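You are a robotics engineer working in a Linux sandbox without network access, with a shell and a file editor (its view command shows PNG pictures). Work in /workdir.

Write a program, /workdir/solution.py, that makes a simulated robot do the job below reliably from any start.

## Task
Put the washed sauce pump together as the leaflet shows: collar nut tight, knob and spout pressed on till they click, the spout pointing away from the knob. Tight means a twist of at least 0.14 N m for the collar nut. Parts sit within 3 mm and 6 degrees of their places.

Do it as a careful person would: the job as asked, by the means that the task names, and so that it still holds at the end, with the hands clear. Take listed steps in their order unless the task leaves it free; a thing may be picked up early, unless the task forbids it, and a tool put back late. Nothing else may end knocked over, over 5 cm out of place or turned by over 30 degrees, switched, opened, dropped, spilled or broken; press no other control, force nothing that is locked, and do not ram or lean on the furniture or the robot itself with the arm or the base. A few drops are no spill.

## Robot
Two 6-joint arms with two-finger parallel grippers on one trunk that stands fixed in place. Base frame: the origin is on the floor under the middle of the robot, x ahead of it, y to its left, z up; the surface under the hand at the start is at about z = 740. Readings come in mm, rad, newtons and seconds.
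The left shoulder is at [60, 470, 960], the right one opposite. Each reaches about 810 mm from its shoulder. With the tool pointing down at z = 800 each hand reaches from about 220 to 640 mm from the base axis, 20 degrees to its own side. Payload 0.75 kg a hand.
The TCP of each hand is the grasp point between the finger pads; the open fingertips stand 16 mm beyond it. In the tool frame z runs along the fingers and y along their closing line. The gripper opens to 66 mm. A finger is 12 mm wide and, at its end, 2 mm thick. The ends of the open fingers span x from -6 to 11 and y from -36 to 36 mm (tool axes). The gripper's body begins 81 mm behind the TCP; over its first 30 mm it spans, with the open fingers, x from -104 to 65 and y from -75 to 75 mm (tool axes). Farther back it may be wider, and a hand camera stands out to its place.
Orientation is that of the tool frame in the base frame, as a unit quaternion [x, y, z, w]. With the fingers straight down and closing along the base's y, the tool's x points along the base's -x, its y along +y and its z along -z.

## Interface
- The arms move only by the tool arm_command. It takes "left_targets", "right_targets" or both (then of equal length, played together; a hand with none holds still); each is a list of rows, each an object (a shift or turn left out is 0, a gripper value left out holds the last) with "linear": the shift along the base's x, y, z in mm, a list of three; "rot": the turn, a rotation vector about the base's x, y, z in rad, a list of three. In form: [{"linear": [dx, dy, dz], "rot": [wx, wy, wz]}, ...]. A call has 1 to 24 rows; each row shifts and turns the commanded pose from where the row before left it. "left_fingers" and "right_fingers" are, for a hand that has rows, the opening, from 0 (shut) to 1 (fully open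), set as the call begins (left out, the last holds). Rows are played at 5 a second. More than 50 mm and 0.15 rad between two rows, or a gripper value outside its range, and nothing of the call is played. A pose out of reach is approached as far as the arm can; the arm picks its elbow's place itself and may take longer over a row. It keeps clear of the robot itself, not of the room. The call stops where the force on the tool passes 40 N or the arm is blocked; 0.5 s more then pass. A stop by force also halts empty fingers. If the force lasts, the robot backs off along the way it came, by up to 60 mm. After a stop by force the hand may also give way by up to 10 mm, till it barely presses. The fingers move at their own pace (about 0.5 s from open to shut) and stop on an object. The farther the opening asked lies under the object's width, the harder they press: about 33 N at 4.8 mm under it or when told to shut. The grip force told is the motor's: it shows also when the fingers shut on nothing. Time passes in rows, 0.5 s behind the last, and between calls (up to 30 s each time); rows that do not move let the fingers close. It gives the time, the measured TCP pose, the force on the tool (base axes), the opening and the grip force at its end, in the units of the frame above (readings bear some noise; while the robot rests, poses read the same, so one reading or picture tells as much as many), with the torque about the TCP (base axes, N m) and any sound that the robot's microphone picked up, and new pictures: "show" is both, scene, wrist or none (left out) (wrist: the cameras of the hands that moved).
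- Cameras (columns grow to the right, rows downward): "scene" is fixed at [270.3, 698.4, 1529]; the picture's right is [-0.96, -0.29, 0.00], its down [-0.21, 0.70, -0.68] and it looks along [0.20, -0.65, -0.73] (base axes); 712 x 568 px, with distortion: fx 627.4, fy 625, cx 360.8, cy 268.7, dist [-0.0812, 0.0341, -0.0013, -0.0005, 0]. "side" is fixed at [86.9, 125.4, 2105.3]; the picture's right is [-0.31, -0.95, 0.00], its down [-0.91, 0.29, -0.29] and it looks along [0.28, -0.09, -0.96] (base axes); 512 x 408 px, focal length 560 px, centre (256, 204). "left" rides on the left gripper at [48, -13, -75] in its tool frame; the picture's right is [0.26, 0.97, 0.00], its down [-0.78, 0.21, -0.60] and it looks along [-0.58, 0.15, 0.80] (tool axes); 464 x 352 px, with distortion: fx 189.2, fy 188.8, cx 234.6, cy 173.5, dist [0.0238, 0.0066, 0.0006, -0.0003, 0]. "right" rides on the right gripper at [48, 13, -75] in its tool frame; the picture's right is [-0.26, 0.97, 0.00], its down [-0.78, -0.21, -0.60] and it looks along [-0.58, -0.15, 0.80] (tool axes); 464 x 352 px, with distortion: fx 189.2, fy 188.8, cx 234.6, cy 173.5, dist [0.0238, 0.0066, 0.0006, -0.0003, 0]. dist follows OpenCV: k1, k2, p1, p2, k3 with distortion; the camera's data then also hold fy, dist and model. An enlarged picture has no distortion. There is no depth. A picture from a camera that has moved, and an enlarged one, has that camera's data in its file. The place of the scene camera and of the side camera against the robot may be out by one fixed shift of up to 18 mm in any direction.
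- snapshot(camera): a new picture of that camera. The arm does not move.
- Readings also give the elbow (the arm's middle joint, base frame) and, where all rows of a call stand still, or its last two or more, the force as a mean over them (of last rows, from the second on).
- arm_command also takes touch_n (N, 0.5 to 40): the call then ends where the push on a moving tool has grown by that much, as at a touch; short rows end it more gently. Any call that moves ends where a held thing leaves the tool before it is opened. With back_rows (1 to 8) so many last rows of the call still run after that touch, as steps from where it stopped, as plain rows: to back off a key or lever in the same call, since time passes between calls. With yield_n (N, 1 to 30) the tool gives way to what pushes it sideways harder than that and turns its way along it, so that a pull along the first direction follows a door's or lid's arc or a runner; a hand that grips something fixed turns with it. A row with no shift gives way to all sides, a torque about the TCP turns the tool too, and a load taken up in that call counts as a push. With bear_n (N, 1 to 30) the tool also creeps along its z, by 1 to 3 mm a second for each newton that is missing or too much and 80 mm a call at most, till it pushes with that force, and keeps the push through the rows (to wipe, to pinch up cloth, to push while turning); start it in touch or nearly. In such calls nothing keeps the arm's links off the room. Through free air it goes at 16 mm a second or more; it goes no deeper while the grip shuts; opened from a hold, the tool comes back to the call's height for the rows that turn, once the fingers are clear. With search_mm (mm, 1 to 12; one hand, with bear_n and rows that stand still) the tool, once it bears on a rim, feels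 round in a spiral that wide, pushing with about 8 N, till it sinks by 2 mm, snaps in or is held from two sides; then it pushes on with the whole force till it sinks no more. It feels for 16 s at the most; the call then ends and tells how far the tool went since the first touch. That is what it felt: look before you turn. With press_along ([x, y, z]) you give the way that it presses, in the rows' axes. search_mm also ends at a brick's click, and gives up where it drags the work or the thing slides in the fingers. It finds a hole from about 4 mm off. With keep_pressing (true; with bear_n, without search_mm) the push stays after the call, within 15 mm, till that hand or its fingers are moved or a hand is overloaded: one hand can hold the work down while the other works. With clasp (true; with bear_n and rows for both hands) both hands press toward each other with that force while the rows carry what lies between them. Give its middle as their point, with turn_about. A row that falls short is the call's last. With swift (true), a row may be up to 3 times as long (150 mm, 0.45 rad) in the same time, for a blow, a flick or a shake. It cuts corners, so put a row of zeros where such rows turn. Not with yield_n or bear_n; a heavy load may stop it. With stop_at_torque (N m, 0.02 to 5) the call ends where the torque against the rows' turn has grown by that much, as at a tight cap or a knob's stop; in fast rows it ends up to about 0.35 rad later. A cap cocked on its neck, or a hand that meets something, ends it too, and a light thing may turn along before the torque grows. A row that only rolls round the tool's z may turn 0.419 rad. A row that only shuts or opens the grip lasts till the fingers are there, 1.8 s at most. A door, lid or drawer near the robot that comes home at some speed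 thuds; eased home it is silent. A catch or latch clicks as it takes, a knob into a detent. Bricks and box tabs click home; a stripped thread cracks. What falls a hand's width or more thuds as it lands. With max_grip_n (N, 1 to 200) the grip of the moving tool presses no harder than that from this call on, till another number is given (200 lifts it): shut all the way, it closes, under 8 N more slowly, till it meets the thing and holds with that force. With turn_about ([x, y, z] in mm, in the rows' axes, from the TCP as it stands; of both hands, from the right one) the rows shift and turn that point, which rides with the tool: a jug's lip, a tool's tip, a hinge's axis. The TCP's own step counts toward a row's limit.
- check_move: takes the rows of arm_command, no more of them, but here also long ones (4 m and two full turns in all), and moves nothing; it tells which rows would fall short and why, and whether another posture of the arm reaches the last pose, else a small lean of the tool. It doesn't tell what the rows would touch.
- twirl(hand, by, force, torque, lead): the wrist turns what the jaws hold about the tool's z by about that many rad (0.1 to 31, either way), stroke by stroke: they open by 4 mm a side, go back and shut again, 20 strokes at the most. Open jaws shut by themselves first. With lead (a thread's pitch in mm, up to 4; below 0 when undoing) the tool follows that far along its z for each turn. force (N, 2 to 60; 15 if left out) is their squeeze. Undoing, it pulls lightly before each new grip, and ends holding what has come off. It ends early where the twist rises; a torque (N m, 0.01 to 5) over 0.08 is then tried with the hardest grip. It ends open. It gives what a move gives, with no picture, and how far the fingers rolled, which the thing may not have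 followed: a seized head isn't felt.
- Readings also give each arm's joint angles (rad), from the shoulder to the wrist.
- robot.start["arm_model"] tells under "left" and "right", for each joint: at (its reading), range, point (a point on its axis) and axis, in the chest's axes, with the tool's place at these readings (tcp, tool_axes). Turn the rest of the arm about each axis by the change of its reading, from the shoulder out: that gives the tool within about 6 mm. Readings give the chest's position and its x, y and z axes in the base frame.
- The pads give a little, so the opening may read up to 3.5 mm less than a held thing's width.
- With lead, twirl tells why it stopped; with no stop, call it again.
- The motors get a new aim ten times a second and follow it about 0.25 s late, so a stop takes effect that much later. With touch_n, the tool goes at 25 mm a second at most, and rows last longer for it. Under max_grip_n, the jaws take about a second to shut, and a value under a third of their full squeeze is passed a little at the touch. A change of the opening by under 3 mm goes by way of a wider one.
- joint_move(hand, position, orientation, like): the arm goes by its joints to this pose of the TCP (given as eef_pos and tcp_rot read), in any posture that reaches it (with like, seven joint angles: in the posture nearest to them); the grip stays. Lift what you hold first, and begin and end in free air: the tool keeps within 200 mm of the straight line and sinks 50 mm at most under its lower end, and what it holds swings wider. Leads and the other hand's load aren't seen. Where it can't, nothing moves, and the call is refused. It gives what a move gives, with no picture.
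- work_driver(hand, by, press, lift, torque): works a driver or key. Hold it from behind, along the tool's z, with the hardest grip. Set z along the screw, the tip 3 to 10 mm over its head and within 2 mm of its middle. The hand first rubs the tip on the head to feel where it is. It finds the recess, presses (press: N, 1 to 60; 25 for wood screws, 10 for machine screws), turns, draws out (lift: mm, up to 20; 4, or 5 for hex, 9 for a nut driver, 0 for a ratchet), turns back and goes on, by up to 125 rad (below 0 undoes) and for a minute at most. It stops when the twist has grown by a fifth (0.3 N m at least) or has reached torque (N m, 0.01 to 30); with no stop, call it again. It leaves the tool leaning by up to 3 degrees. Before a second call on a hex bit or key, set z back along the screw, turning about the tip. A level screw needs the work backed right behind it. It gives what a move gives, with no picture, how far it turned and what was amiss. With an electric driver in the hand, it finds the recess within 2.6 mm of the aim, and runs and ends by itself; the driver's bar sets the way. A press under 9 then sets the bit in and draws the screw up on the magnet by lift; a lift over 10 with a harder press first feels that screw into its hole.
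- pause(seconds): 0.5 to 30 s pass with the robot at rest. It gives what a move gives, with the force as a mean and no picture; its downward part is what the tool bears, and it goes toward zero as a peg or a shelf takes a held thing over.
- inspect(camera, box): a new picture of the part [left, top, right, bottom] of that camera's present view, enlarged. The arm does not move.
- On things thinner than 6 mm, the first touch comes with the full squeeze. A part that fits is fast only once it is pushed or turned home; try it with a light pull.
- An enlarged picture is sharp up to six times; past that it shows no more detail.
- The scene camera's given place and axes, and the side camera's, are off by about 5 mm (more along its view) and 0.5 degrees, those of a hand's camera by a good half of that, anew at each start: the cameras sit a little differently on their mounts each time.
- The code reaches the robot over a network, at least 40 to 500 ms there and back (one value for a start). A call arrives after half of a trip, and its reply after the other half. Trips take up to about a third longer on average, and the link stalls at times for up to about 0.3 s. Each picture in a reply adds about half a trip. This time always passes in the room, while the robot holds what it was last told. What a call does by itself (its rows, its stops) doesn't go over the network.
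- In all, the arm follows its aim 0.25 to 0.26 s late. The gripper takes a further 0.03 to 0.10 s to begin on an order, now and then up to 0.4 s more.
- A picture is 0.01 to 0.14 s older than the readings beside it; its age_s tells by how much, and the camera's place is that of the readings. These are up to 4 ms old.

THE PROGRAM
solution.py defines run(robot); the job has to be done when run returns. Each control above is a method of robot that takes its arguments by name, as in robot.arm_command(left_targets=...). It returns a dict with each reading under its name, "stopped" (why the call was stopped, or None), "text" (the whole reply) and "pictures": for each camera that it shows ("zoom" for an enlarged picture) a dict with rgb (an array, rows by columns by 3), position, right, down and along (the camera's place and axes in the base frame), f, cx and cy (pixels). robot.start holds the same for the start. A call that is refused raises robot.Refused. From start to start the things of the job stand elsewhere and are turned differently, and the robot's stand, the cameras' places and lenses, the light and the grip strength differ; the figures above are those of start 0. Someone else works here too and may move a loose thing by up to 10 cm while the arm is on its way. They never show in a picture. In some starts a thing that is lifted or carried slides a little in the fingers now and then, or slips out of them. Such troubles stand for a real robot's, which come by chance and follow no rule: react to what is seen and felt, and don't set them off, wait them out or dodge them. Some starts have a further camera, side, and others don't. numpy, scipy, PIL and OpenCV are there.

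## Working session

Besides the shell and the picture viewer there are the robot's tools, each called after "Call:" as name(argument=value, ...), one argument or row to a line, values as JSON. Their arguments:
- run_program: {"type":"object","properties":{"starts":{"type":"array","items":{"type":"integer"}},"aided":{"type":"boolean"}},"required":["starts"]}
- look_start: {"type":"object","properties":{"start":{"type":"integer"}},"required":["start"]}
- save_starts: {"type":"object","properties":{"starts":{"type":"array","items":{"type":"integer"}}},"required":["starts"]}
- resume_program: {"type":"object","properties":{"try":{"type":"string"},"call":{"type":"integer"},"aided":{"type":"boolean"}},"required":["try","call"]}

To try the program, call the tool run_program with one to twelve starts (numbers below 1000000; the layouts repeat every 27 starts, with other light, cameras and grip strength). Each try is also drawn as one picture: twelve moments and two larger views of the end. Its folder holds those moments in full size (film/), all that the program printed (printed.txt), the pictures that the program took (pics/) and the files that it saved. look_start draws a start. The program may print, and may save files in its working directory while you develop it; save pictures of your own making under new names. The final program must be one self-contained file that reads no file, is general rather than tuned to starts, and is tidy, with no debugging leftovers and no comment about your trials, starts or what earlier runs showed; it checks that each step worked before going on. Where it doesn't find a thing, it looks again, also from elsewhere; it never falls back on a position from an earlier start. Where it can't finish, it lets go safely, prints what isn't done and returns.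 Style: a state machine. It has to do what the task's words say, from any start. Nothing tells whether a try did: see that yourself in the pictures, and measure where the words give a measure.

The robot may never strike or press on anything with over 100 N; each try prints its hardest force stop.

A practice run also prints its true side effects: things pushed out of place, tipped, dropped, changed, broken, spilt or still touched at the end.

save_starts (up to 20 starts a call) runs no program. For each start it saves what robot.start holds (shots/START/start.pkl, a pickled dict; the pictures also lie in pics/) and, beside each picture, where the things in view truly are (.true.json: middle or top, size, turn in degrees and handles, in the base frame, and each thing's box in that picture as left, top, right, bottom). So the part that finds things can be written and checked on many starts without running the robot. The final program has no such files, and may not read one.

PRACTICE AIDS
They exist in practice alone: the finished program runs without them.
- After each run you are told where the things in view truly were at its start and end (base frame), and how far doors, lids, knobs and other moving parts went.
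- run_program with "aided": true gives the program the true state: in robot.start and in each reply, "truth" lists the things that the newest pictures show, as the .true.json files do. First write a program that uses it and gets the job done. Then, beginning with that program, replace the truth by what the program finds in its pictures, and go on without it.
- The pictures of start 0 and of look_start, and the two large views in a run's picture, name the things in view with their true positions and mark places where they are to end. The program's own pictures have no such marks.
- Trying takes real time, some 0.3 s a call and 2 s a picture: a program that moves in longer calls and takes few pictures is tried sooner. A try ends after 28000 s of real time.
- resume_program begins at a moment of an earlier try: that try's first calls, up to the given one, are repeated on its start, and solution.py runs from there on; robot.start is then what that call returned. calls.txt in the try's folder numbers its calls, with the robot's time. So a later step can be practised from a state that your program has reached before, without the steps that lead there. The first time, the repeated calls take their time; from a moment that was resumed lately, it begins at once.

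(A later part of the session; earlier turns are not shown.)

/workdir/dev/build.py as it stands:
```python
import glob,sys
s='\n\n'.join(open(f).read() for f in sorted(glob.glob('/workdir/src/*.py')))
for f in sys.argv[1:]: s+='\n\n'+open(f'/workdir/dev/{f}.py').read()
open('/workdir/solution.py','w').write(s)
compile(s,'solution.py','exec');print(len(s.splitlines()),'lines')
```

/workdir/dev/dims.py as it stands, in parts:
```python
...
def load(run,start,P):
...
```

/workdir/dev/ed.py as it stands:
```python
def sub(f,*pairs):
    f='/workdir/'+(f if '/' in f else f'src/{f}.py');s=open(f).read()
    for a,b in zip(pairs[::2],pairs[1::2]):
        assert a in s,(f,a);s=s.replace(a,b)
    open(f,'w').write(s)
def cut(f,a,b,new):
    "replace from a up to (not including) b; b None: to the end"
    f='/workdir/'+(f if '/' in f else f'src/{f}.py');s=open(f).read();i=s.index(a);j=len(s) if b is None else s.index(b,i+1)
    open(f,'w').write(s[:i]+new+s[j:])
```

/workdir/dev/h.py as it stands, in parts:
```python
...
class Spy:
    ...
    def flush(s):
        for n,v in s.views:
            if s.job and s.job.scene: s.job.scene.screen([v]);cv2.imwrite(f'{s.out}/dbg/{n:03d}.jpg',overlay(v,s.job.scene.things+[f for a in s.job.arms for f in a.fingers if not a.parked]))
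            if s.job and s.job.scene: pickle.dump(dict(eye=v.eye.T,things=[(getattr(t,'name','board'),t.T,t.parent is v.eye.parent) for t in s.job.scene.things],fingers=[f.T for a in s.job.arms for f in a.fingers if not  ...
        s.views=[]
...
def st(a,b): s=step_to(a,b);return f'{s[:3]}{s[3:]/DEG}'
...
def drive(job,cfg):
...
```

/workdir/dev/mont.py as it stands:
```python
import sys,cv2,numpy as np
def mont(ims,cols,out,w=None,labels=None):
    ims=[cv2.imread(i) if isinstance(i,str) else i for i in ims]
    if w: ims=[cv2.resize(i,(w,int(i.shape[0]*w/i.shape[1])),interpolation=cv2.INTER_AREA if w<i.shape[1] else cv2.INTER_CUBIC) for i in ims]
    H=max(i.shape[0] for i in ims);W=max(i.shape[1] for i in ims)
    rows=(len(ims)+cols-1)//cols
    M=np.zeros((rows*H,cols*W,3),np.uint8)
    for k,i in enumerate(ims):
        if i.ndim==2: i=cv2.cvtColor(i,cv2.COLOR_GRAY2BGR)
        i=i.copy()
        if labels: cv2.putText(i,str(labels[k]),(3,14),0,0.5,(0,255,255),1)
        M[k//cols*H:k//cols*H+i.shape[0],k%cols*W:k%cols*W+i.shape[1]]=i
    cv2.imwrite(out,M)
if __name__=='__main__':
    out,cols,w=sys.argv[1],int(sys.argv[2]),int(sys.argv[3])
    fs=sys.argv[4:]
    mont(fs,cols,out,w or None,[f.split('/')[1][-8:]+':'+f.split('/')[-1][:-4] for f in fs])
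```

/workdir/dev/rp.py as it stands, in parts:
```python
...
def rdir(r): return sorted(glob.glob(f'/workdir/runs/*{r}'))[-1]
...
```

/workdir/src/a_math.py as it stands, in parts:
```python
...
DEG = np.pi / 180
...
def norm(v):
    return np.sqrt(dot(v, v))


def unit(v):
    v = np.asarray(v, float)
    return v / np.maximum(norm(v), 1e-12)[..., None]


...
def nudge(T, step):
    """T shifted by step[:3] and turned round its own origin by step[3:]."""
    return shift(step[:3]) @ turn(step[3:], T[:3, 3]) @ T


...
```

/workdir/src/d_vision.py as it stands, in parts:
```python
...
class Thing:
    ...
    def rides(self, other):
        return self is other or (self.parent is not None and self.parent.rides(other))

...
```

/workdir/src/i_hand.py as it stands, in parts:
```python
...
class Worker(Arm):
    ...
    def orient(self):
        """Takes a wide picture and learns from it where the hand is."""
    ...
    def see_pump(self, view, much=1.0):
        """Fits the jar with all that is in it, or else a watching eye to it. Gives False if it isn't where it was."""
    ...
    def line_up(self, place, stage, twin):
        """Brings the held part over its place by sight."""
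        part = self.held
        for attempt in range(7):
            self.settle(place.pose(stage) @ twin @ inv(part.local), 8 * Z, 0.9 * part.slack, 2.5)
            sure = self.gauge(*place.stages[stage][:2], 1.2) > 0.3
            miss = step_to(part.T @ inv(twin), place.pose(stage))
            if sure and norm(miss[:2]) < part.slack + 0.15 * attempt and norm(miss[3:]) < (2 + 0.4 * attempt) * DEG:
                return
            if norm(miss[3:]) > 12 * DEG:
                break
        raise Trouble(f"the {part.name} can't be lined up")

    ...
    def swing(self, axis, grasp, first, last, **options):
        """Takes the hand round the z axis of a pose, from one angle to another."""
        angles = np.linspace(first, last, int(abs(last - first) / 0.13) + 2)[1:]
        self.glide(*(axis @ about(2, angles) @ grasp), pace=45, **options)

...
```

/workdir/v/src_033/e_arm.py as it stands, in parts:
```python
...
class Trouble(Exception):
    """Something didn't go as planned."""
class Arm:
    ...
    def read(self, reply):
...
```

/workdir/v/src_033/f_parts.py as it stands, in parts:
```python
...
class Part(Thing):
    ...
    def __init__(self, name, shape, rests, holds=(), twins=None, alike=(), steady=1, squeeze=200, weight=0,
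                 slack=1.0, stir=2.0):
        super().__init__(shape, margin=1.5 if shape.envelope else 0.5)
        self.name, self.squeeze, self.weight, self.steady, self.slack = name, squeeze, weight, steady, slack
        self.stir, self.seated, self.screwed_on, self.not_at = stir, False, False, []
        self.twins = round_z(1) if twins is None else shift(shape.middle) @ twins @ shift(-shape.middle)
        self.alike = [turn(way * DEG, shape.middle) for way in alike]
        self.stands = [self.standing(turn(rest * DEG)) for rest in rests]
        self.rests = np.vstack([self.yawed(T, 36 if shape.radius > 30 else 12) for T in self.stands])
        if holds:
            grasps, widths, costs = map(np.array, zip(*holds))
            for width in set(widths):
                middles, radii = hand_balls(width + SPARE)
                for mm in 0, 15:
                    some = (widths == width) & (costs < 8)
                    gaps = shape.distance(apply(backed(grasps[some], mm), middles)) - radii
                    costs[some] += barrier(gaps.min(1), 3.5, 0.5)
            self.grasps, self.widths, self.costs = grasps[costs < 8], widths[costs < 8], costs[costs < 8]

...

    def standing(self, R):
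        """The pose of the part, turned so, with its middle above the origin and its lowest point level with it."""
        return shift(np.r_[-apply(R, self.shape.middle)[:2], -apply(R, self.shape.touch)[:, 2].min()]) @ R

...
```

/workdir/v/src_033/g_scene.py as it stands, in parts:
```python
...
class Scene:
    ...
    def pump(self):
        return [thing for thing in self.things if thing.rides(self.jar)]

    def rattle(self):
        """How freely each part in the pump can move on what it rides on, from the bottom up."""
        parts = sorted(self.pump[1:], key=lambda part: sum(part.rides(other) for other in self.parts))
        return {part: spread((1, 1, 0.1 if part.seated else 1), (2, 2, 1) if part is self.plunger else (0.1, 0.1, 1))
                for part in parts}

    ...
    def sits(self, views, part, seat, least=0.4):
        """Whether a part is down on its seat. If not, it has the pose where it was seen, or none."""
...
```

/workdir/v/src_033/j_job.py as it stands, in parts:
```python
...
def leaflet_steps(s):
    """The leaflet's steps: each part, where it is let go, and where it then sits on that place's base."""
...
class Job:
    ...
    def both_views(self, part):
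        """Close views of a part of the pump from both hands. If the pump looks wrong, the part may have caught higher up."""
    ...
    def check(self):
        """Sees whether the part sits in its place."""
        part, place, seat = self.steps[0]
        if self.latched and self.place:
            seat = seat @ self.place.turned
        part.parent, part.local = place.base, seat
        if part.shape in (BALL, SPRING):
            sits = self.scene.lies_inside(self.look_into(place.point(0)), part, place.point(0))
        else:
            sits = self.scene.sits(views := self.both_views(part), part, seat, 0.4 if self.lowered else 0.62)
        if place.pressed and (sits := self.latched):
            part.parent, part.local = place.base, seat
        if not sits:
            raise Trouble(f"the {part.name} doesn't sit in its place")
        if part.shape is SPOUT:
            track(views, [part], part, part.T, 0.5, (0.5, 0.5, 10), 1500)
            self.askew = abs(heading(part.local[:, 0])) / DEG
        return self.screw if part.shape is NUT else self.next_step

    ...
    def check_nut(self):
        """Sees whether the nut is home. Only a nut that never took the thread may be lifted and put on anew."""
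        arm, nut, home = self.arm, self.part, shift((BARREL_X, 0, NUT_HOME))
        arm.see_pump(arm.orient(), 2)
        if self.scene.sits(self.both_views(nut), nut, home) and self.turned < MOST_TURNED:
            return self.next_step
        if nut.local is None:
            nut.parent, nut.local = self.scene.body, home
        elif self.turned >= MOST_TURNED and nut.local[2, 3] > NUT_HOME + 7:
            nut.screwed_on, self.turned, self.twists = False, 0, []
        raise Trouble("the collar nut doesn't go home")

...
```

```bash
cd /workdir && grep -n "def fit\b" -A75 src/d_vision.py; grep -n "def restore" -A10 src/d_vision.py; cat src/a_math.py; cat dev/rp.py; cat dev/t_gauge.py
```

```text
231:def fit(views, things, free, reaches=(12, 7, 4, 3), most=500):
232-    """Moves things and eyes till the outlines lie on the pictures' edges.
233-
234-    free maps each thing or eye that may move, parents first, to the information matrix of its present pose.
235-    Gives the covariance of the steps of them all, in that order.
236-    """
237-    slot = {mover: slice(6 * i, 6 * i + 6) for i, mover in enumerate(free)}
238-    home = {mover: Thing(None, mover.local, mover.parent) for mover in free}
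239-    prior = np.zeros((6 * len(free),) * 2)
240-    for mover, s in slot.items():
241-        prior[s, s] = free[mover]
242-    for round_, reach in enumerate(reaches):
243-        if round_ % 2 == 0:
244-            lines = outlines(views, things, most)
245-        for line in lines:
246-            line.measure(reach)
247-            line.J = np.hstack([line.lever(mover) for mover in free])
248-        back = np.concatenate([step_to(mover.T, home[mover].T) for mover in free])
249-        step = np.zeros(len(prior))
250-        for width in np.geomspace(0.6 * reach, max(0.2 * reach, 0.8), 6):
251-            H, g = prior.copy(), prior @ back
252-            for line in lines:
253-                target, weight = line.match(line.J @ step, width)
254-                weighted = line.J.T * (weight / max(0.6, width / 2) ** 2)
255-                H += weighted @ line.J
256-                g += weighted @ target
257-            step = np.linalg.solve(H, g)
258-        for mover, s in reversed(slot.items()):
259-            mover.T = nudge(mover.T, step[s])
260-    return inv(H)
261-
262-
263-def support(views, things, within=1.5):
264-    """The share of the things' outlines that the views bear out."""
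265-    lines = outlines(views, things, 250)
266-    shown = [line.support(within)[line.border] for line in lines]
267-    return np.concatenate(shown + [np.zeros(3)]).mean()
268-
269-
270-def explained(views, thing):
271-    """The length of the thing's edges that the views show, less that of those they don't."""
272-    return sum((line.support(2) - 0.45) @ elbow_room(line.pixels()[0]) for line in outlines(views, [thing], 900))
273-
274-
275-def evidence(views, thing):
276-    """How well (0 to 1) outline and colours bear out that the thing is there, and how much of it should show."""
277-    total, shown, doubt = 0, 0, 0.1
278-    for view, thing in [view.plain(thing) for view in views]:
279-        index = thing.shape.front(apply(inv(thing.T), view.eye.T[:3, 3]), 80)
280-        points = apply(thing.T, thing.shape.skin[index])
281-        seen, colours = view.sees(points, thing), thing.shape.colour[index]
282-        if seen.sum() > 4:
283-            coloured = sum(view.colour_at(c, points[seen & (colours == c)]).sum() for c in set(colours)) / seen.sum()
284-            within = np.clip(0.4 * view.scale(thing.middle), 1.3, 4)
285-            enough, doubt = (0.3, 0.04) if view.scale(thing.middle) > CLOSE else (0.7, doubt)
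286-            total += seen.mean() * support([view], [thing], within) * ramp(coloured, enough / 7, enough)
287-            shown += seen.mean()
288-    return total / (shown + doubt), shown
289-
290-
291-def edge_maps(view, cell):
292-    """For eight directions of the normal, how plainly an edge runs through each cell of the picture."""
293-    if ("maps", cell) not in view.cache:
294-        xx, xy, yy = view.slope_products(1.0 if cell < 4 else 1.6)
295-        size = np.sqrt(np.hypot(xx - yy, 2 * xy))
296-        size = np.maximum(size - 0.7 * cv2.blur(size, (7, 7)) - 1, 0)
297-        size, way = size / (size + 2), np.arctan2(2 * xy, xx - yy)
298-        maps = []
299-        for k in range(8):
300-            m = size * np.clip(3 * np.cos(way - np.float32(k * np.pi / 4)) - 1.7, 0, 1)
301-            m = cv2.GaussianBlur(cv2.dilate(m, np.ones((cell + 1, cell + 1))), (0, 0), 0.4 * cell)[::cell, ::cell]
302-            maps.append(m - 0.7 * cv2.blur(m, (9, 9)))
303-        view.cache["maps", cell] = np.pad(np.array(maps), ((0, 0), (1, 1), (1, 1)))
304-    return view.cache["maps", cell]
305-
306-
393:def restore(poses):
394-    for thing, local in poses.items():
395-        thing.local = local
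396-
397-
398-def steps_at(T, frame, steps):
399-    """Steps along and round the axes of a frame, as steps of the pose T."""
400-    shifts, turns, arm = steps[:, :3] @ frame[:3, :3].T, steps[:, 3:] @ frame[:3, :3].T, T[:3, 3] - frame[:3, 3]
401-    return np.c_[shifts + Rotation.from_rotvec(turns).apply(arm) - arm, turns]
402-
403-
"""Puts the sauce pump together in the leaflet's order.

Things are found by fitting the outlines of their shapes to the pictures; the same fits tell where the hands truly are.
One hand takes each part, sets it down and takes it anew if need be, and lines it up while the other hand watches.
Each step is checked by sight, by its click or by its twist. The state machine is the class Job, at the end.
"""
import collections
import contextlib
import copy
import functools
import itertools

import cv2
import numpy as np
from scipy.spatial import ConvexHull
from scipy.spatial.transform import Rotation

# ---------------------------------------------------------------- poses (mm, rad)

DEG = np.pi / 180
X, Y, Z = np.eye(3)


def norm(v):
    return np.sqrt(dot(v, v))


def unit(v):
    v = np.asarray(v, float)
    return v / np.maximum(norm(v), 1e-12)[..., None]


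def dot(a, b):
    return np.einsum("...i,...i", a, b)


def angle(a, b):
    return np.arccos(np.clip(dot(unit(a), unit(b)), -1, 1))


def ramp(value, zero, one):
    return np.clip((value - zero) / (one - zero), 0, 1)


def pose(R=None, p=(0, 0, 0)):
    T = np.eye(4)
    T[:3, 3] = p
    if R is not None:
        T[:3, :3] = R
    return T


def shift(p):
    return pose(None, p)


def turn(w, about=(0, 0, 0)):
    """The motion that turns by the rotation vector w round a point."""
    R = cv2.Rodrigues(np.asarray(w, float))[0]
    return pose(R, about - R @ np.asarray(about, float))


def rotvec(T):
    return Rotation.from_matrix(T[..., :3, :3]).as_rotvec()


def inv(T):
    return np.linalg.inv(T)


def apply(T, points):
    return points @ T[..., :3, :3].swapaxes(-1, -2) + (T[:3, 3] if T.ndim == 2 else T[:, None, :3, 3])


def nudge(T, step):
    """T shifted by step[:3] and turned round its own origin by step[3:]."""
    return shift(step[:3]) @ turn(step[3:], T[:3, 3]) @ T


def step_to(T, goal):
    return np.r_[goal[:3, 3] - T[:3, 3], rotvec(goal[:3, :3] @ T[:3, :3].T)]


def swing(a, b):
    """The smallest rotation vector that takes the direction a to b."""
    axis = np.cross(a, b)
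    if norm(axis) < 1e-9:
        axis = np.cross(a, X if abs(unit(a)[0]) < 0.9 else Y)
    return unit(axis) * angle(a, b)


def spread(mm, degrees):
    """The information matrix of a pose that is known to so many mm and degrees."""
    return np.diag(np.r_[np.ones(3) * mm, np.ones(3) * degrees * DEG] ** -2.0)


def spread_at(T, frame, mm, degrees):
    """The same, with the mm and degrees taken along and round the axes of another frame."""
    A = np.kron(np.eye(2), frame[:3, :3].T)
    A[:3, 3:] = np.cross(frame[:3, 3] - T[:3, 3], frame[:3, :3].T)
    return A.T @ spread(mm, degrees) @ A


def about(axis, a):
    """Poses that turn by the angles a round the x, y or z axis (0, 1, 2)."""
    T = np.tile(np.eye(4), np.shape(a) + (1, 1))
    i, j = (axis + 1) % 3, (axis + 2) % 3
    T[..., i, i] = T[..., j, j] = np.cos(a)
    T[..., j, i], T[..., i, j] = np.sin(a), -np.sin(a)
    return T


def round_z(n, degrees=360):
    return about(2, np.arange(n) * degrees * DEG / n)


def heading(v):
    return np.arctan2(v[..., 1], v[..., 0])


def grid(*axes):
    return np.stack(np.meshgrid(*axes, indexing="ij"), -1).reshape(-1, len(axes)).astype(float)


def thinned(rows, most):
    """At most so many of the rows, picked evenly but not at a steady stride."""
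    return rows if len(rows) <= most else rows[np.sort((np.arange(most) * 0.618034 % 1 * len(rows)).astype(int))]
import sys;sys.path.insert(0,'/workdir/dev')
import glob,os
for _f in sorted(glob.glob('/workdir/src/*.py'))+['/workdir/dev/h.py']: exec(compile(open(_f).read(),_f,'exec'))
from mont import mont
def rdir(r): return sorted(glob.glob(f'/workdir/runs/*{r}'))[-1]
def replay(r,ck,out='/workdir/v/rp'):
    d=rdir(r);f=sorted(glob.glob(f'{d}/ck/{ck}*.pkl'))[0];job=_load(f,Spy(None,int(os.path.basename(f).split('_')[0]),out,d));SPY.job=job;return job
def rec(r,n): return pickle.load(open(f'{rdir(r)}/rec/{n:03d}.pkl','rb'))
def snap(r,n,d=None):
    "view and things as they were believed after picture n"
    S=pickle.load(open(f'{d or rdir(r)}/dbg/{n:03d}.pkl','rb'));shapes={p.name:p for p in make_parts()} if not hasattr(snap,'s') else snap.s;snap.s=shapes
    th=[]
    for name,T,held in S['things']:
        t=copy.copy(shapes[name]) if name in shapes else Thing(BOARD if name=='board' else LEAFLET);t.local=T;t.name=name;t.held=held;th.append(t)
    F=[Thing(s,T,None,1.2) for s,T in zip(FINGERS*2,S['fingers'])]
    for f in F: f.name='finger'
    v=View(list(rec(r,n)[2]['pictures'].values())[0],Thing(None,S['eye']),th+F);v.n=n;v.things={t.name:t for t in th};return v
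def fitdims(samples,build,p,rounds=(10,8,6,5,4,3,3,3),fixed=(),known=spread(1.5,3)):
    "samples: (view,thing); build(dict)->Shape"
    from scipy.spatial import cKDTree
    keys=[k for k in p if k not in fixed];B=lambda p: build(types.SimpleNamespace(**p))
    for reach in rounds:
        S=B(p);E=[B(dict(p,**{k:p[k]+1e-4})).edge for k in keys];tr=[cKDTree(e) for e in E];L=[]
        for v,t in samples:
            t.shape=S;l=outlines([v],[t],500)
            if not l: continue
            l=l[0];l.measure(reach);J=[]
            for e,k in zip(E,tr):
                d,j=k.query(l.points);J.append(dot(((e[j]-l.points)*1e4*(d<.01)[:,None])@t.T[:3,:3].T,l.pull))
            l.J=np.c_[l.lever(t),np.array(J).T];l.c=np.r_[6*len(L)+np.arange(6),np.arange(-len(keys),0)];L.append(l)
        N=6*len(L)+len(keys);step=np.zeros(N)
        for w in np.geomspace(.6*reach,max(.2*reach,.8),6):
            H=np.diag(np.r_[np.tile(np.diag(known),len(L)),np.ones(len(keys))/.5**2]);g=np.zeros(N)
            for l in L:
                t,wt=l.match(l.J@step[l.c],w);W=l.J.T*(wt/max(.6,w/2)**2);H[np.ix_(l.c,l.c)]+=W@l.J;g[l.c]+=W@t
            step=np.linalg.solve(H,g)
        for l in L: l.thing.T=nudge(l.thing.T,step[l.c[:6]])
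        for k,x in zip(keys,step[-len(keys):]): p[k]+=x
    S=B(p)
    for v,t in samples: t.shape=S
    sd=np.sqrt(np.diag(inv(H)))[-len(keys):];print(' '.join(f'{k}={p[k]:.2f}'+'?'*int(s>.2) for k,s in zip(keys,sd)),np.mean([support([v],[t]) for v,t in samples]).round(2))
def crop(v,t,size=380,things=None):
    uv=v.project(apply(t.T,t.shape.touch))[0];c=(uv.min(0)+uv.max(0))/2;h=np.ptp(uv,axis=0).max()*.56;k=size/2/h
    im=cv2.warpAffine((255*(v.rgb[:,:,::-1]/255)**.5).astype('uint8'),np.c_[np.eye(2)*k,(h-c)*k],(size,size),flags=cv2.INTER_CUBIC)
    for l in outlines([v],things or [t],200):
        for p,b in zip(l.pixels()[0],l.border): cv2.circle(im,tuple(int(x) for x in (p-c+h)*k*16),14,(0,0,255) if b else (255,255,0),-1,cv2.LINE_AA,4)
    return im
def pics(state,part,runs='022_start*'):
    o=[]
    for d in sorted(glob.glob('/workdir/runs/'+runs)):
        L=[l.split() for l in open(d+'/log.txt') if 'real=' in l]
        for a,b in zip(L,L[1:]):
            if re.match(state,a[1]) and part in ' '.join(a[2:4]): o+=[(os.path.basename(d),n) for n in range(int(a[0])+1,int(b[0])+1) if os.path.exists(f'{d}/dbg/{n:03d}.pkl') and rec(os.path.basename(d),n)[0]=='inspect']
    return o
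Part.screwed_on=False
exec(open('/workdir/dev/rp.py').read())
for a in sys.argv[1:]:
    r,n=a.split(':');n=int(n);d=rdir(r)
    cks=[f for f in sorted(glob.glob(d+'/ck/*')) if int(os.path.basename(f)[:3])<n and f.endswith(('put.pkl','carry.pkl'))]
    if not cks or not os.path.exists(f'{d}/rec/{n:03d}.pkl'): print(a,'no rec');continue
    job=replay(r,os.path.basename(cks[-1])[:-4]);SPY.start=pickle.load(open(d+'/start.pkl','rb'))
    old=Worker.gauge
    def g(A,*x):
        res=old(A,*x)
        if SPY.n>=n: raise SystemExit
        return res
    Worker.gauge=g
    try: job.state()
    except BaseException as e:
        if not isinstance(e,SystemExit): print(repr(e)[:100])
    Worker.gauge=old;SPY.log.flush()
    for f in d+'/log.txt','/workdir/v/rp/log.txt':
        print(a,*[re.sub(' +',' ',l.strip()) for l in open(f) if l.split()[:2]==[str(n),'gauge']])
    print('    next',[re.sub(' +',' ',l.strip()) for l in open(d+'/log.txt') if l.split()[1:2]==['gauge'] and int(l.split()[0])>n][:1])
```

```bash
cd /workdir && cat > /tmp/e.py <<'EOF'
exec(open('/workdir/dev/ed.py').read())
sub('i_hand', "1.2) > 0.3\n", "1.2) > 0.4 - 0.04 * attempt\n")
sub('f_parts', "        self.stir, self.seated, self.screwed_on, self.not_at = stir, False, False, []\n",
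 "        self.stir, self.seat, self.seated, self.screwed_on, self.not_at = stir, None, False, False, []\n",
 '''    def standing(self, R):
''', '''    def keep_within(self, mm, degrees):
        """Takes the part's pose back to no more than this far beside its seat, and this far from upright."""
        off = np.array([(self.local - self.seat)[:3, 3] * (1, 1, 0), swing(Z, self.local[:3, 2])])
        beyond = np.maximum(norm(off) - (mm, degrees * DEG), 0)
        self.local = nudge(self.local, -(unit(off) * beyond[:, None]).ravel())

    def standing(self, R):
''')
sub('g_scene', '''        """How freely each part in the pump can move on what it rides on, from the bottom up."""
        parts = sorted(self.pump[1:], key=lambda part: sum(part.rides(other) for other in self.parts))
''', '''        """Keeps the fitted parts within their play. Gives how freely each part in the pump can move, from the bottom up."""
        parts = sorted(self.pump[1:], key=lambda part: sum(part.rides(other) for other in self.parts))
        plays = {self.body: (4, 1.5), self.plunger: (1.5, 2) if self.nut.screwed_on else (2.5, 6)}
        for part in parts:
            if part.seated or part.screwed_on:
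                part.keep_within(*plays.get(part, (2.5, 1.5)))
''')
sub('j_job', '''            raise Trouble(f"the {part.name} doesn't sit in its place")
''', '''            raise Trouble(f"the {part.name} doesn't sit in its place")
        part.seat = seat
''', '''        arm.see_pump(arm.orient(), 2)
        if self.scene.sits(self.both_views(nut)''', '''        self.scene.plunger.keep_within(0, 0)
        arm.see_pump(arm.orient(), 2)
        if self.scene.sits(self.both_views(nut)''')
EOF
python3 /tmp/e.py; grep -n "keep_within\|\.seat\b" src/*.py; ls runs | tail -40 | tr '\n' ' '; sed -n 1,200p dev/h.py
```

```text
src/f_parts.py:44:        self.stir, self.seat, self.seated, self.screwed_on, self.not_at = stir, None, False, False, []
src/f_parts.py:64:    def keep_within(self, mm, degrees):
src/f_parts.py:66:        off = np.array([(self.local - self.seat)[:3, 3] * (1, 1, 0), swing(Z, self.local[:3, 2])])
src/g_scene.py:52:                part.keep_within(*plays.get(part, (2.5, 1.5)))
src/j_job.py:252:        part.seat = seat
src/j_job.py:316:        self.scene.plunger.keep_within(0, 0)
028_start52 028_start53 028_start64 028_start95 029_start13 029_start50 029_start51 029_start53 029_start54 029_start56 029_start58 029_start61 030_start62 030_start63 030_start65 030_start82 030_start84 030_start86 030_start87 030_start93 031_start67 031_start69 031_start71 031_start72 031_start73 031_start84 031_start93 031_start97 032_start53 032_start67 032_start72 032_start93 033_start107 033_start108 033_start111 033_start114 033_start117 033_start120 033_start123 033_start126 import pickle,time,os,json,re,traceback,types
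np.set_printoptions(precision=1,suppress=True,linewidth=220)
_G=globals()
class _Pk(pickle.Pickler):
    def persistent_id(self,o):
        if isinstance(o,Spy): return 'robot'
        if isinstance(o,Shape): return ('F',FINGERS.index(o)) if o in FINGERS else ('L',LIMBS.index(o)) if o in LIMBS[:2] else [k for k,v in _G.items() if v is o][0]
        if isinstance(o,type) and _G.get(o.__name__) is o and o.__module__==Job.__module__: return o.__name__
def _load(f,robot):
    u=type('U',(pickle.Unpickler,),dict(persistent_load=lambda s,k: robot if k=='robot' else (FINGERS if k[0]=='F' else LIMBS)[k[1]] if isinstance(k,tuple) else _G[k]))(open(f,'rb'));return u.load()
def overlay(view,things,scale=1.5):
    im=(255*(view.rgb[:,:,::-1]/255)**.65).astype(np.uint8);scale=min(scale,1400/im.shape[1])
    im=cv2.warpAffine(im,np.array([[scale,0,0],[0,scale,0.]]),tuple((view.size*scale).astype(int)),flags=cv2.INTER_CUBIC)
    for l in outlines([view],things,160):
        for p,b in zip(l.pixels()[0],l.border): cv2.circle(im,tuple(int(x) for x in p*scale*16),14,(0,0,255) if b else (255,255,0),-1,cv2.LINE_AA,4)
    return im
class Spy:
    def __init__(s,robot,n=0,out='.',rec=None):
        s.r,s.n,s.out,s.rec,s.views,s.job,s.truth,s.t=robot,n,out,rec,[],None,{},0;s.start=robot and robot.start
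        for d in('ck','rec','dbg'): os.makedirs(f'{out}/{d}',exist_ok=True)
        s.log=open(f'{out}/log.txt','w');_G['SPY']=s
    def flush(s):
        for n,v in s.views:
            if s.job and s.job.scene: s.job.scene.screen([v]);cv2.imwrite(f'{s.out}/dbg/{n:03d}.jpg',overlay(v,s.job.scene.things+[f for a in s.job.arms for f in a.fingers if not a.parked]))
            if s.job and s.job.scene: pickle.dump(dict(eye=v.eye.T,things=[(getattr(t,'name','board'),t.T,t.parent is v.eye.parent) for t in s.job.scene.things],fingers=[f.T for a in s.job.arms for f in a.fingers if not a.parked]),open(f'{s.out}/dbg/{n:03d}.pkl','wb'))
        s.views=[]
    def __getattr__(s,name):
        if name.startswith('__'): raise AttributeError(name)
        if name=='Refused': return s.r.Refused if s.r else ZeroDivisionError
        def call(**k):
            if name not in('inspect','snapshot'): s.flush()
            s.n+=1
            if s.rec:
                nm,k0,r=pickle.load(open(f'{s.rec}/rec/{s.n:03d}.pkl','rb'))
                if nm!=name: raise SystemExit(f'replay diverged at {s.n}: {name} vs {nm}')
            else:
                r=getattr(s.r,name)(**k);pickle.dump((name,k,dict(r)),open(f'{s.out}/rec/{s.n:03d}.pkl','wb'))
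            s.t=r.get('t',s.t)
            if r.get('truth'): s.truth=r['truth']
            odd=[l for l in r.get('text','').split('\n') if l and not re.match(r'(t|left_\w+|right_\w+|\w+_joint angles|chest \w+):|.*picture|.*of its own|.*joints allow|taken|stops so far|.*mean force',l)]
            if odd: P('   !',' / '.join(odd)[:300])
            return r
        return call
def P(*a): QUIET or print(f'{SPY.n:3d}',*[f'{x:.2f}' if isinstance(x,float) else x for x in a],file=SPY.log,flush=True)
def st(a,b): s=step_to(a,b);return f'{s[:3]}{s[3:]/DEG}'
def _wrap(owner,name):
    def deco(f):
        old=_G[name] if owner is None else getattr(owner,name)
        new=functools.wraps(old)(lambda *a,**k: f(old,*a,**k))
        _G.__setitem__(name,new) if owner is None else setattr(owner,name,new)
    return deco
for _n in('whole','close_up','mosaic'):
    @_wrap(Camera,_n)
    def _(old,*a,**k): v=old(*a,**k);SPY.views.append((SPY.n,v));return v
@_wrap(None,'track')
def _(old,views,things,m,*a,**k): T=m.T;r=old(views,things,m,*a,**k);P('   track',getattr(m,'name','eye'),r,st(T,m.T));return r
@_wrap(Worker,'orient')
def _(old,A): T=A.hand.T;v=old(A);P('   orient',support([v],[t for t in A.scene.things if t is not A.held]),st(T,A.hand.T),'at',A.hand.T[:3,3].round(),'pitch %.0f'%(pitch(A.hand.T)/DEG));return v
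@_wrap(Worker,'find_fingers')
def _(old,A,v): T=A.eye.local;old(A,v);P('   fingers',support([v],A.fingers),st(T,A.eye.local))
@_wrap(Scene,'fit_loose')
def _(old,S,views,p,T,*a):
    r=old(S,views,p,T,*a)
    return r
@_wrap(Scene,'fit_closely')
def _(old,S,v,p):
    global QUIET
    T=p.T;q=QUIET;QUIET=True
    try: r=old(S,v,p)
    finally: QUIET=q
    P('   close',p.name,r,int(explained([v],p)),st(T,p.T));return r
@_wrap(Scene,'find_tumbled')
def _(old,S,v,p,s):
    global QUIET
    q=QUIET;QUIET=True
    try: r=old(S,v,p,s)
    finally: QUIET=q
    P('   tumbled',p.name,float(s),float(r),r and p.middle.round(),r and angle(p.T[:3,2],Z)/DEG);return r
@_wrap(Scene,'find')
def _(old,S,views,p,*a,**k): 
    m=p.middle if p.local is not None else 0*X;r=old(S,views,p,*a,**k)
    if not r or norm(m-p.middle)>6: P('   find',p.name,r,r and p.middle.round())
    return r
@_wrap(Arm,'settle')
def _(old,A,goal,*a,**k): n=SPY.n;old(A,goal,*a,**k);P('   settle',SPY.n-n,step_to(A.hand.T,goal)[:3])
@_wrap(Arm,'grip')
def _(old,A,*a,**k): T=A.hand.T;old(A,*a,**k);P('   grip',A.width,A.reply[A.name+'_grasp_force'],step_to(T,A.hand.T)[:3],'F',A.force)
@_wrap(Worker,'lower')
def _(old,A,place,twin):
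    try: old(A,place,twin)
    except Trouble:
        if A.mate.post: A.mate.look_at(A.held,border=25)
        raise
    finally: P('   lower',(A.held.T-place.pose(-1)@twin)[2,3],'F',A.force)
@_wrap(Worker,'gauge')
def _(old,A,t,p,d):
    global QUIET
    rel=lambda: np.r_[A.held.middle-apply(t.T,p),rotvec(A.held.T@inv(R)@J@inv(A.scene.jar.T))/DEG];R,J=A.held.T,A.scene.jar.T;a=rel();QUIET=True
    try: res=old(A,t,p,d)
    finally: QUIET=False
    V=[v for n,v in SPY.views[-2:]];d=rel()-a;P('   gauge',*['%d'%(100*support([v],x)) for x in([A.held],A.scene.pump) for v in V],d[:3],d[3:],'miss',st(A.held.T@inv(SPY.job.twin),SPY.job.place.pose(-2)));return res
QUIET=False
@_wrap(Arm,'glide')
def _(old,A,*g,**k):
    old(A,*g,**k)
    if len(g)>10 and k.get('pace')==6: P('   stir',step_to(g[-1],A.hand.T)[:3],'F',A.force)
@_wrap(Job,'is_tight')
def _(old,J,axis):
    r=old(J,axis);T={t['name'].split()[-1]:t for t in SPY.truth}
    if J.twists[-1]-np.median(J.twists)>.07: P('   twist',J.turned/2/np.pi,J.twists[-1],np.median(J.twists),step_to(axis,J.nut_axis())[5]/DEG,J.scene.nut.local[2,3])
    return r
@_wrap(Arm,'follow')
def _(old,A,*a,**k):
    old(A,*a,**k)
    if A.exerts[2]<-3.5: P('   push',A.exerts[2],A.hand.T[:3,3],A.force)
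@_wrap(Scene,'lies_inside')
def _(old,S,v,p,m): P('   inside',float(v.colour_at("red", m + grid(*[np.arange(-8, 8.1,.5)] * 2, [0])).mean()),support([v],[S.body]));return old(S,v,p,m)
@_wrap(Route,'next_place')
def _(old,R,*a,**k):
    r=old(R,*a,**k)
    if r[0] is not R.goal: P('   RELAY',r[0].point(-1).round())
    return r
@_wrap(Scene,'review')
def _(old,*a):
    import fcntl,ctypes
    with open('/tmp/survey%d.lock'%(os.getpid()*7919%1009%3),'w') as f:
        try: r=old(*a);P('   review',len(a[1]),*['%d/%.1f'%(100*x,y) for x,y in r.values()]);return r
        finally: SPY.flush();[v.cache.clear() for v in a[1]];ctypes.CDLL('libc.so.6').malloc_trim(0)
DROPS={}
@_wrap(Arm,'send')
def _(old,A,aims,opening=None,**k):
    p=A.held
    if p and opening is None and DROPS.get(p.name):
        DROPS[p.name]-=1
        if not DROPS[p.name]:
            old(A,aims[:max(1,int(len(aims)*(.4+.6*(SPY.n*.37%1))))],**k);w=A.width;DROPS[p.name]=0
            old(A,[A.aim]*2,w+12);old(A,[A.aim]*5,0);P('INJECTED DROP',p.name,p.middle.round(),A.width)
            if A.width<w-2: raise Trouble('the held thing left the tool')
    return old(A,aims,opening,**k)
def true_part(job):
    n=job.part.name.split()[-1]
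    P('   true',*[f"{np.array(t['centre']).astype(int)} t{t['tilt']} y{t['yaw']:.0f}" for t in SPY.truth if t['name'].endswith(n)],'mine',job.part.middle.round() if job.part.local is not None else None)
def true_stack():
    tr=SPY.truth;tr=tr if isinstance(tr,list) else []
    j=[t for t in tr if t['name']=='sauce jar']
    if j: P('   TRUE',j[0]['centre'],j[0]['yaw'],*[f"| {t['name'].split()[-1]} {(np.array(t['centre'][:2])-j[0]['centre'][:2]).astype(int)} z{t['foot_top_z'][0]:.0f} t{t['tilt']} y{t['yaw']:.0f}" for t in tr if t is not j[0] and 'board' not in t['name'] and abs(np.array(t['centre'][:2])-j[0]['centre'][:2]).max()<75 and t['foot_top_z'][0]>753])
def drive(job,cfg):
    SPY.job=job;t0=time.time();k=0
    try:
        while job.state:
            k+=1;name=job.state.__name__;part=job.steps[0].part.name if job.steps else ''
            if name!='search': _Pk(open(f'{SPY.out}/ck/{SPY.n:03d}_{name}.pkl','wb')).dump(job)
            P(name.upper(),part,job.arm.name if job.arm else '','t=%.0f real=%.0f cpu=%.0f mem=%d'%(SPY.t,time.time()-t0,time.process_time(),__import__('resource').getrusage(0).ru_maxrss/1024))
            if re.match(cfg.get('stop','^$'),f'{name} {part}') or k>cfg.get('states',400): break
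            nt=len(job.troubles);job.advance()
            if len(job.troubles)>nt:
                e=job.troubles[-1];P('TROUBLE',str(e) if isinstance(e,Trouble) else 'BUG '+''.join(traceback.format_exception(e))[-900:]);job.troubles[-1]=str(e)
                if job.steps: true_part(job)
                if not isinstance(e,Trouble) and not cfg.get('bugs'): print('BUG');break
                if nt+1>=cfg.get('troubles',99): print('TROUBLES',part);break
            SPY.flush()
            if name in('plan','approach') and job.pick: P('   pick',job.pick.cost,job.pick.arm.name,job.pick.width)
            if name.startswith('check') or name=='search' and job.tugs: true_stack()
            if name=='check' and part=='spout': P('   ASKEW',job.askew)
            if name=='tug': P('   TUG',job.tugs[-1][2],job.arm.force)
            if name=='plan' and job.steps: true_part(job)
        if cfg.get('then'): exec(open('/workdir/dev/'+cfg['then']).read(),dict(_G,job=job))
    except Exception: P(traceback.format_exc()[-900:]);print('FAILED')
    SPY.flush()
def run(robot):
    cfg=json.load(open('/workdir/dev/cfg.json'));cv2.setNumThreads(1)
    if cfg.get('resume'):
        f=cfg['resume'];job=_load(f,Spy(robot,int(os.path.basename(f).split('_')[0])))
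        if cfg.get('patch'): exec(cfg['patch'],dict(_G,job=job))
    else:
        S=dict(robot.start)
        if int(sum(S['left_eef_pos'])*10)%100<100*cfg.get('noside',0): S['pictures']={k:v for k,v in S['pictures'].items() if k!='side'}
        pickle.dump(S,open('start.pkl','wb'));spy=Spy(robot);spy.start=S;job=Job(spy);P('CAMERAS',*S['pictures'])
        rng=np.random.default_rng(int(sum(S['right_eef_pos'])*10))
        DROPS.update({p.name:int(rng.integers(1,5)) for p in make_parts()[1:] if rng.random()<cfg.get('drops',0)/(1+3*(p.name=='ball')+(p.name=='ring'))});P('DROPS',DROPS)
    drive(job,cfg)
```

```bash
cd /workdir && cat >> dev/rp.py <<'EOF'
_replay0=replay
def replay(*a,**k):
    job=_replay0(*a,**k)
    if job.scene:
        for s in leaflet_steps(job.scene): s.part.seat=s.seat
    return job
EOF
cat > dev/t_keep.py <<'EOF'
exec(open('/workdir/dev/rp.py').read())
cv2.setNumThreads(1)
for r in sys.argv[2:]:
    d=rdir(r);cks=[os.path.basename(f)[:-4] for f in sorted(glob.glob(d+'/ck/*_screw.pkl'))]
    if not cks or not glob.glob(d+'/rec/*'): print(r,'none');continue
    out='/workdir/v/rp'+sys.argv[1]
    job=replay(r,cks[0],out);SPY.start=pickle.load(open(d+'/start.pkl','rb'))
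    try: drive(job,dict(stop='check ring'))
    except BaseException as e: print(repr(e)[:100])
    SPY.log.flush()
    print(r,cks[0],SPY.n,[str(t) for t in job.troubles],'plunger',st(job.scene.plunger.seat,job.scene.plunger.local),'body',st(job.scene.body.seat,job.scene.body.local))
    new=[l for l in open(out+'/log.txt') if ' gauge ' in l]
    for l in new[:2]:
        print('  new',re.sub(' +',' ',l.strip()))
        print('  old',*[re.sub(' +',' ',m.strip()) for m in open(d+'/log.txt') if m.split()[:2]==l.split()[:2]])
EOF
(timeout 400 python3 dev/t_keep.py a 031_start69 031_start71 031_start97 > /tmp/a.txt 2>&1 &  timeout 400 python3 dev/t_keep.py b 031_start73 032_start53 032_start93 > /tmp/b.txt 2>&1; wait); cat /tmp/a.txt /tmp/b.txt
```

```text
031_start69 424_screw 582 [] plunger [-0.2 -0.8  0.1][-0.3  0.1  2.5] body [ 0.4 -0.7 -0. ][ 0.1 -0.3 -0.6]
  new 568 gauge 93 92 84 83 [1. 6.1 1.7] [-0.7 -0.8 0.1] miss [ -1.6 -1.5 -12.8][ 0.2 -1.2 -0.8]
  old 568 gauge 93 92 84 83 [1.1 5.5 1.7] [-0.7 -0.8 0. ] miss [ -1.6 -1.5 -12.8][ 0.1 -1.2 -0.7]
  new 574 gauge 92 87 82 83 [-1. -1. -1.5] [-0.6 0. -0.9] miss [0.2 1.4 0.9][0.8 0.2 0.8]
  old 574 gauge 93 87 84 84 [-0.9 -1. -1.4] [-0.7 0. -1. ] miss [0.2 1.4 0.9][0.8 0.1 0.9]
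SystemExit('replay diverged at 530: snapshot vs arm_command')
031_start71 385_screw 530 [] plunger [-0.1 -0.3  0.2][-0.3  0.8  0.2] body [-0.9  0.1  0. ][-0.3  0.1 -0.9]
SystemExit('replay diverged at 367: inspect vs arm_command')
031_start97 286_screw 367 [] plunger [ 0.5  0.4 -0. ][-1.5 -0.6 -0.1] body [ 1.4 -1.6  0.2][-0.3 -0.1  1.1]
SystemExit('replay diverged at 592: arm_command vs inspect')
031_start73 383_screw 592 [] plunger [-0.5  0.3  0.2][-0.2 -0.6 -0.2] body [ 0.4 -1.   0.1][ 0.1 -0.2 -0.6]
  new 581 gauge 91 88 88 89 [1.8 0.1 0.9] [-0.2 -1.8 -1.3] miss [ -9. 2.4 -19.8][-0.6 -0.7 2.6]
  old 581 gauge 89 91 88 88 [3. 1.4 0. ] [ 1.1 -0.6 -0.4] miss [ -9. 2.5 -19.8][-0.3 -0.7 0.7]
  new 584 gauge 94 90 83 84 [-1.6 -0.4 -1.2] [-0.7 0.3 -0.3] miss [1.5 0.8 3.1][-0.1 -0.1 2.5]
  old 584 gauge 92 92 84 84 [-1.5 -0.4 -1.3] [-0.3 0.4 1.3] miss [1.5 0.8 3.2][-0.1 -0.2 -1. ]
032_start53 none
032_start93 none
```

```bash
cd /workdir && python3 dev/build.py && cp solution.py v/solution_034.py && cp -r src v/src_034 && python3 -c "
import ast;s=open('solution.py').read();ast.parse(s);print(len(s.splitlines()),max(map(len,s.splitlines())))
import solution" && grep -n "open(\|pickle\|truth\|SPY" solution.py; python3 -m pyflakes solution.py 2>&1 | head; df -h /workdir | tail -1
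```

```text
2471 lines
2471 129
python3.13: No module named pyflakes
/dev/vda        252G   51G   31G  63% /
```

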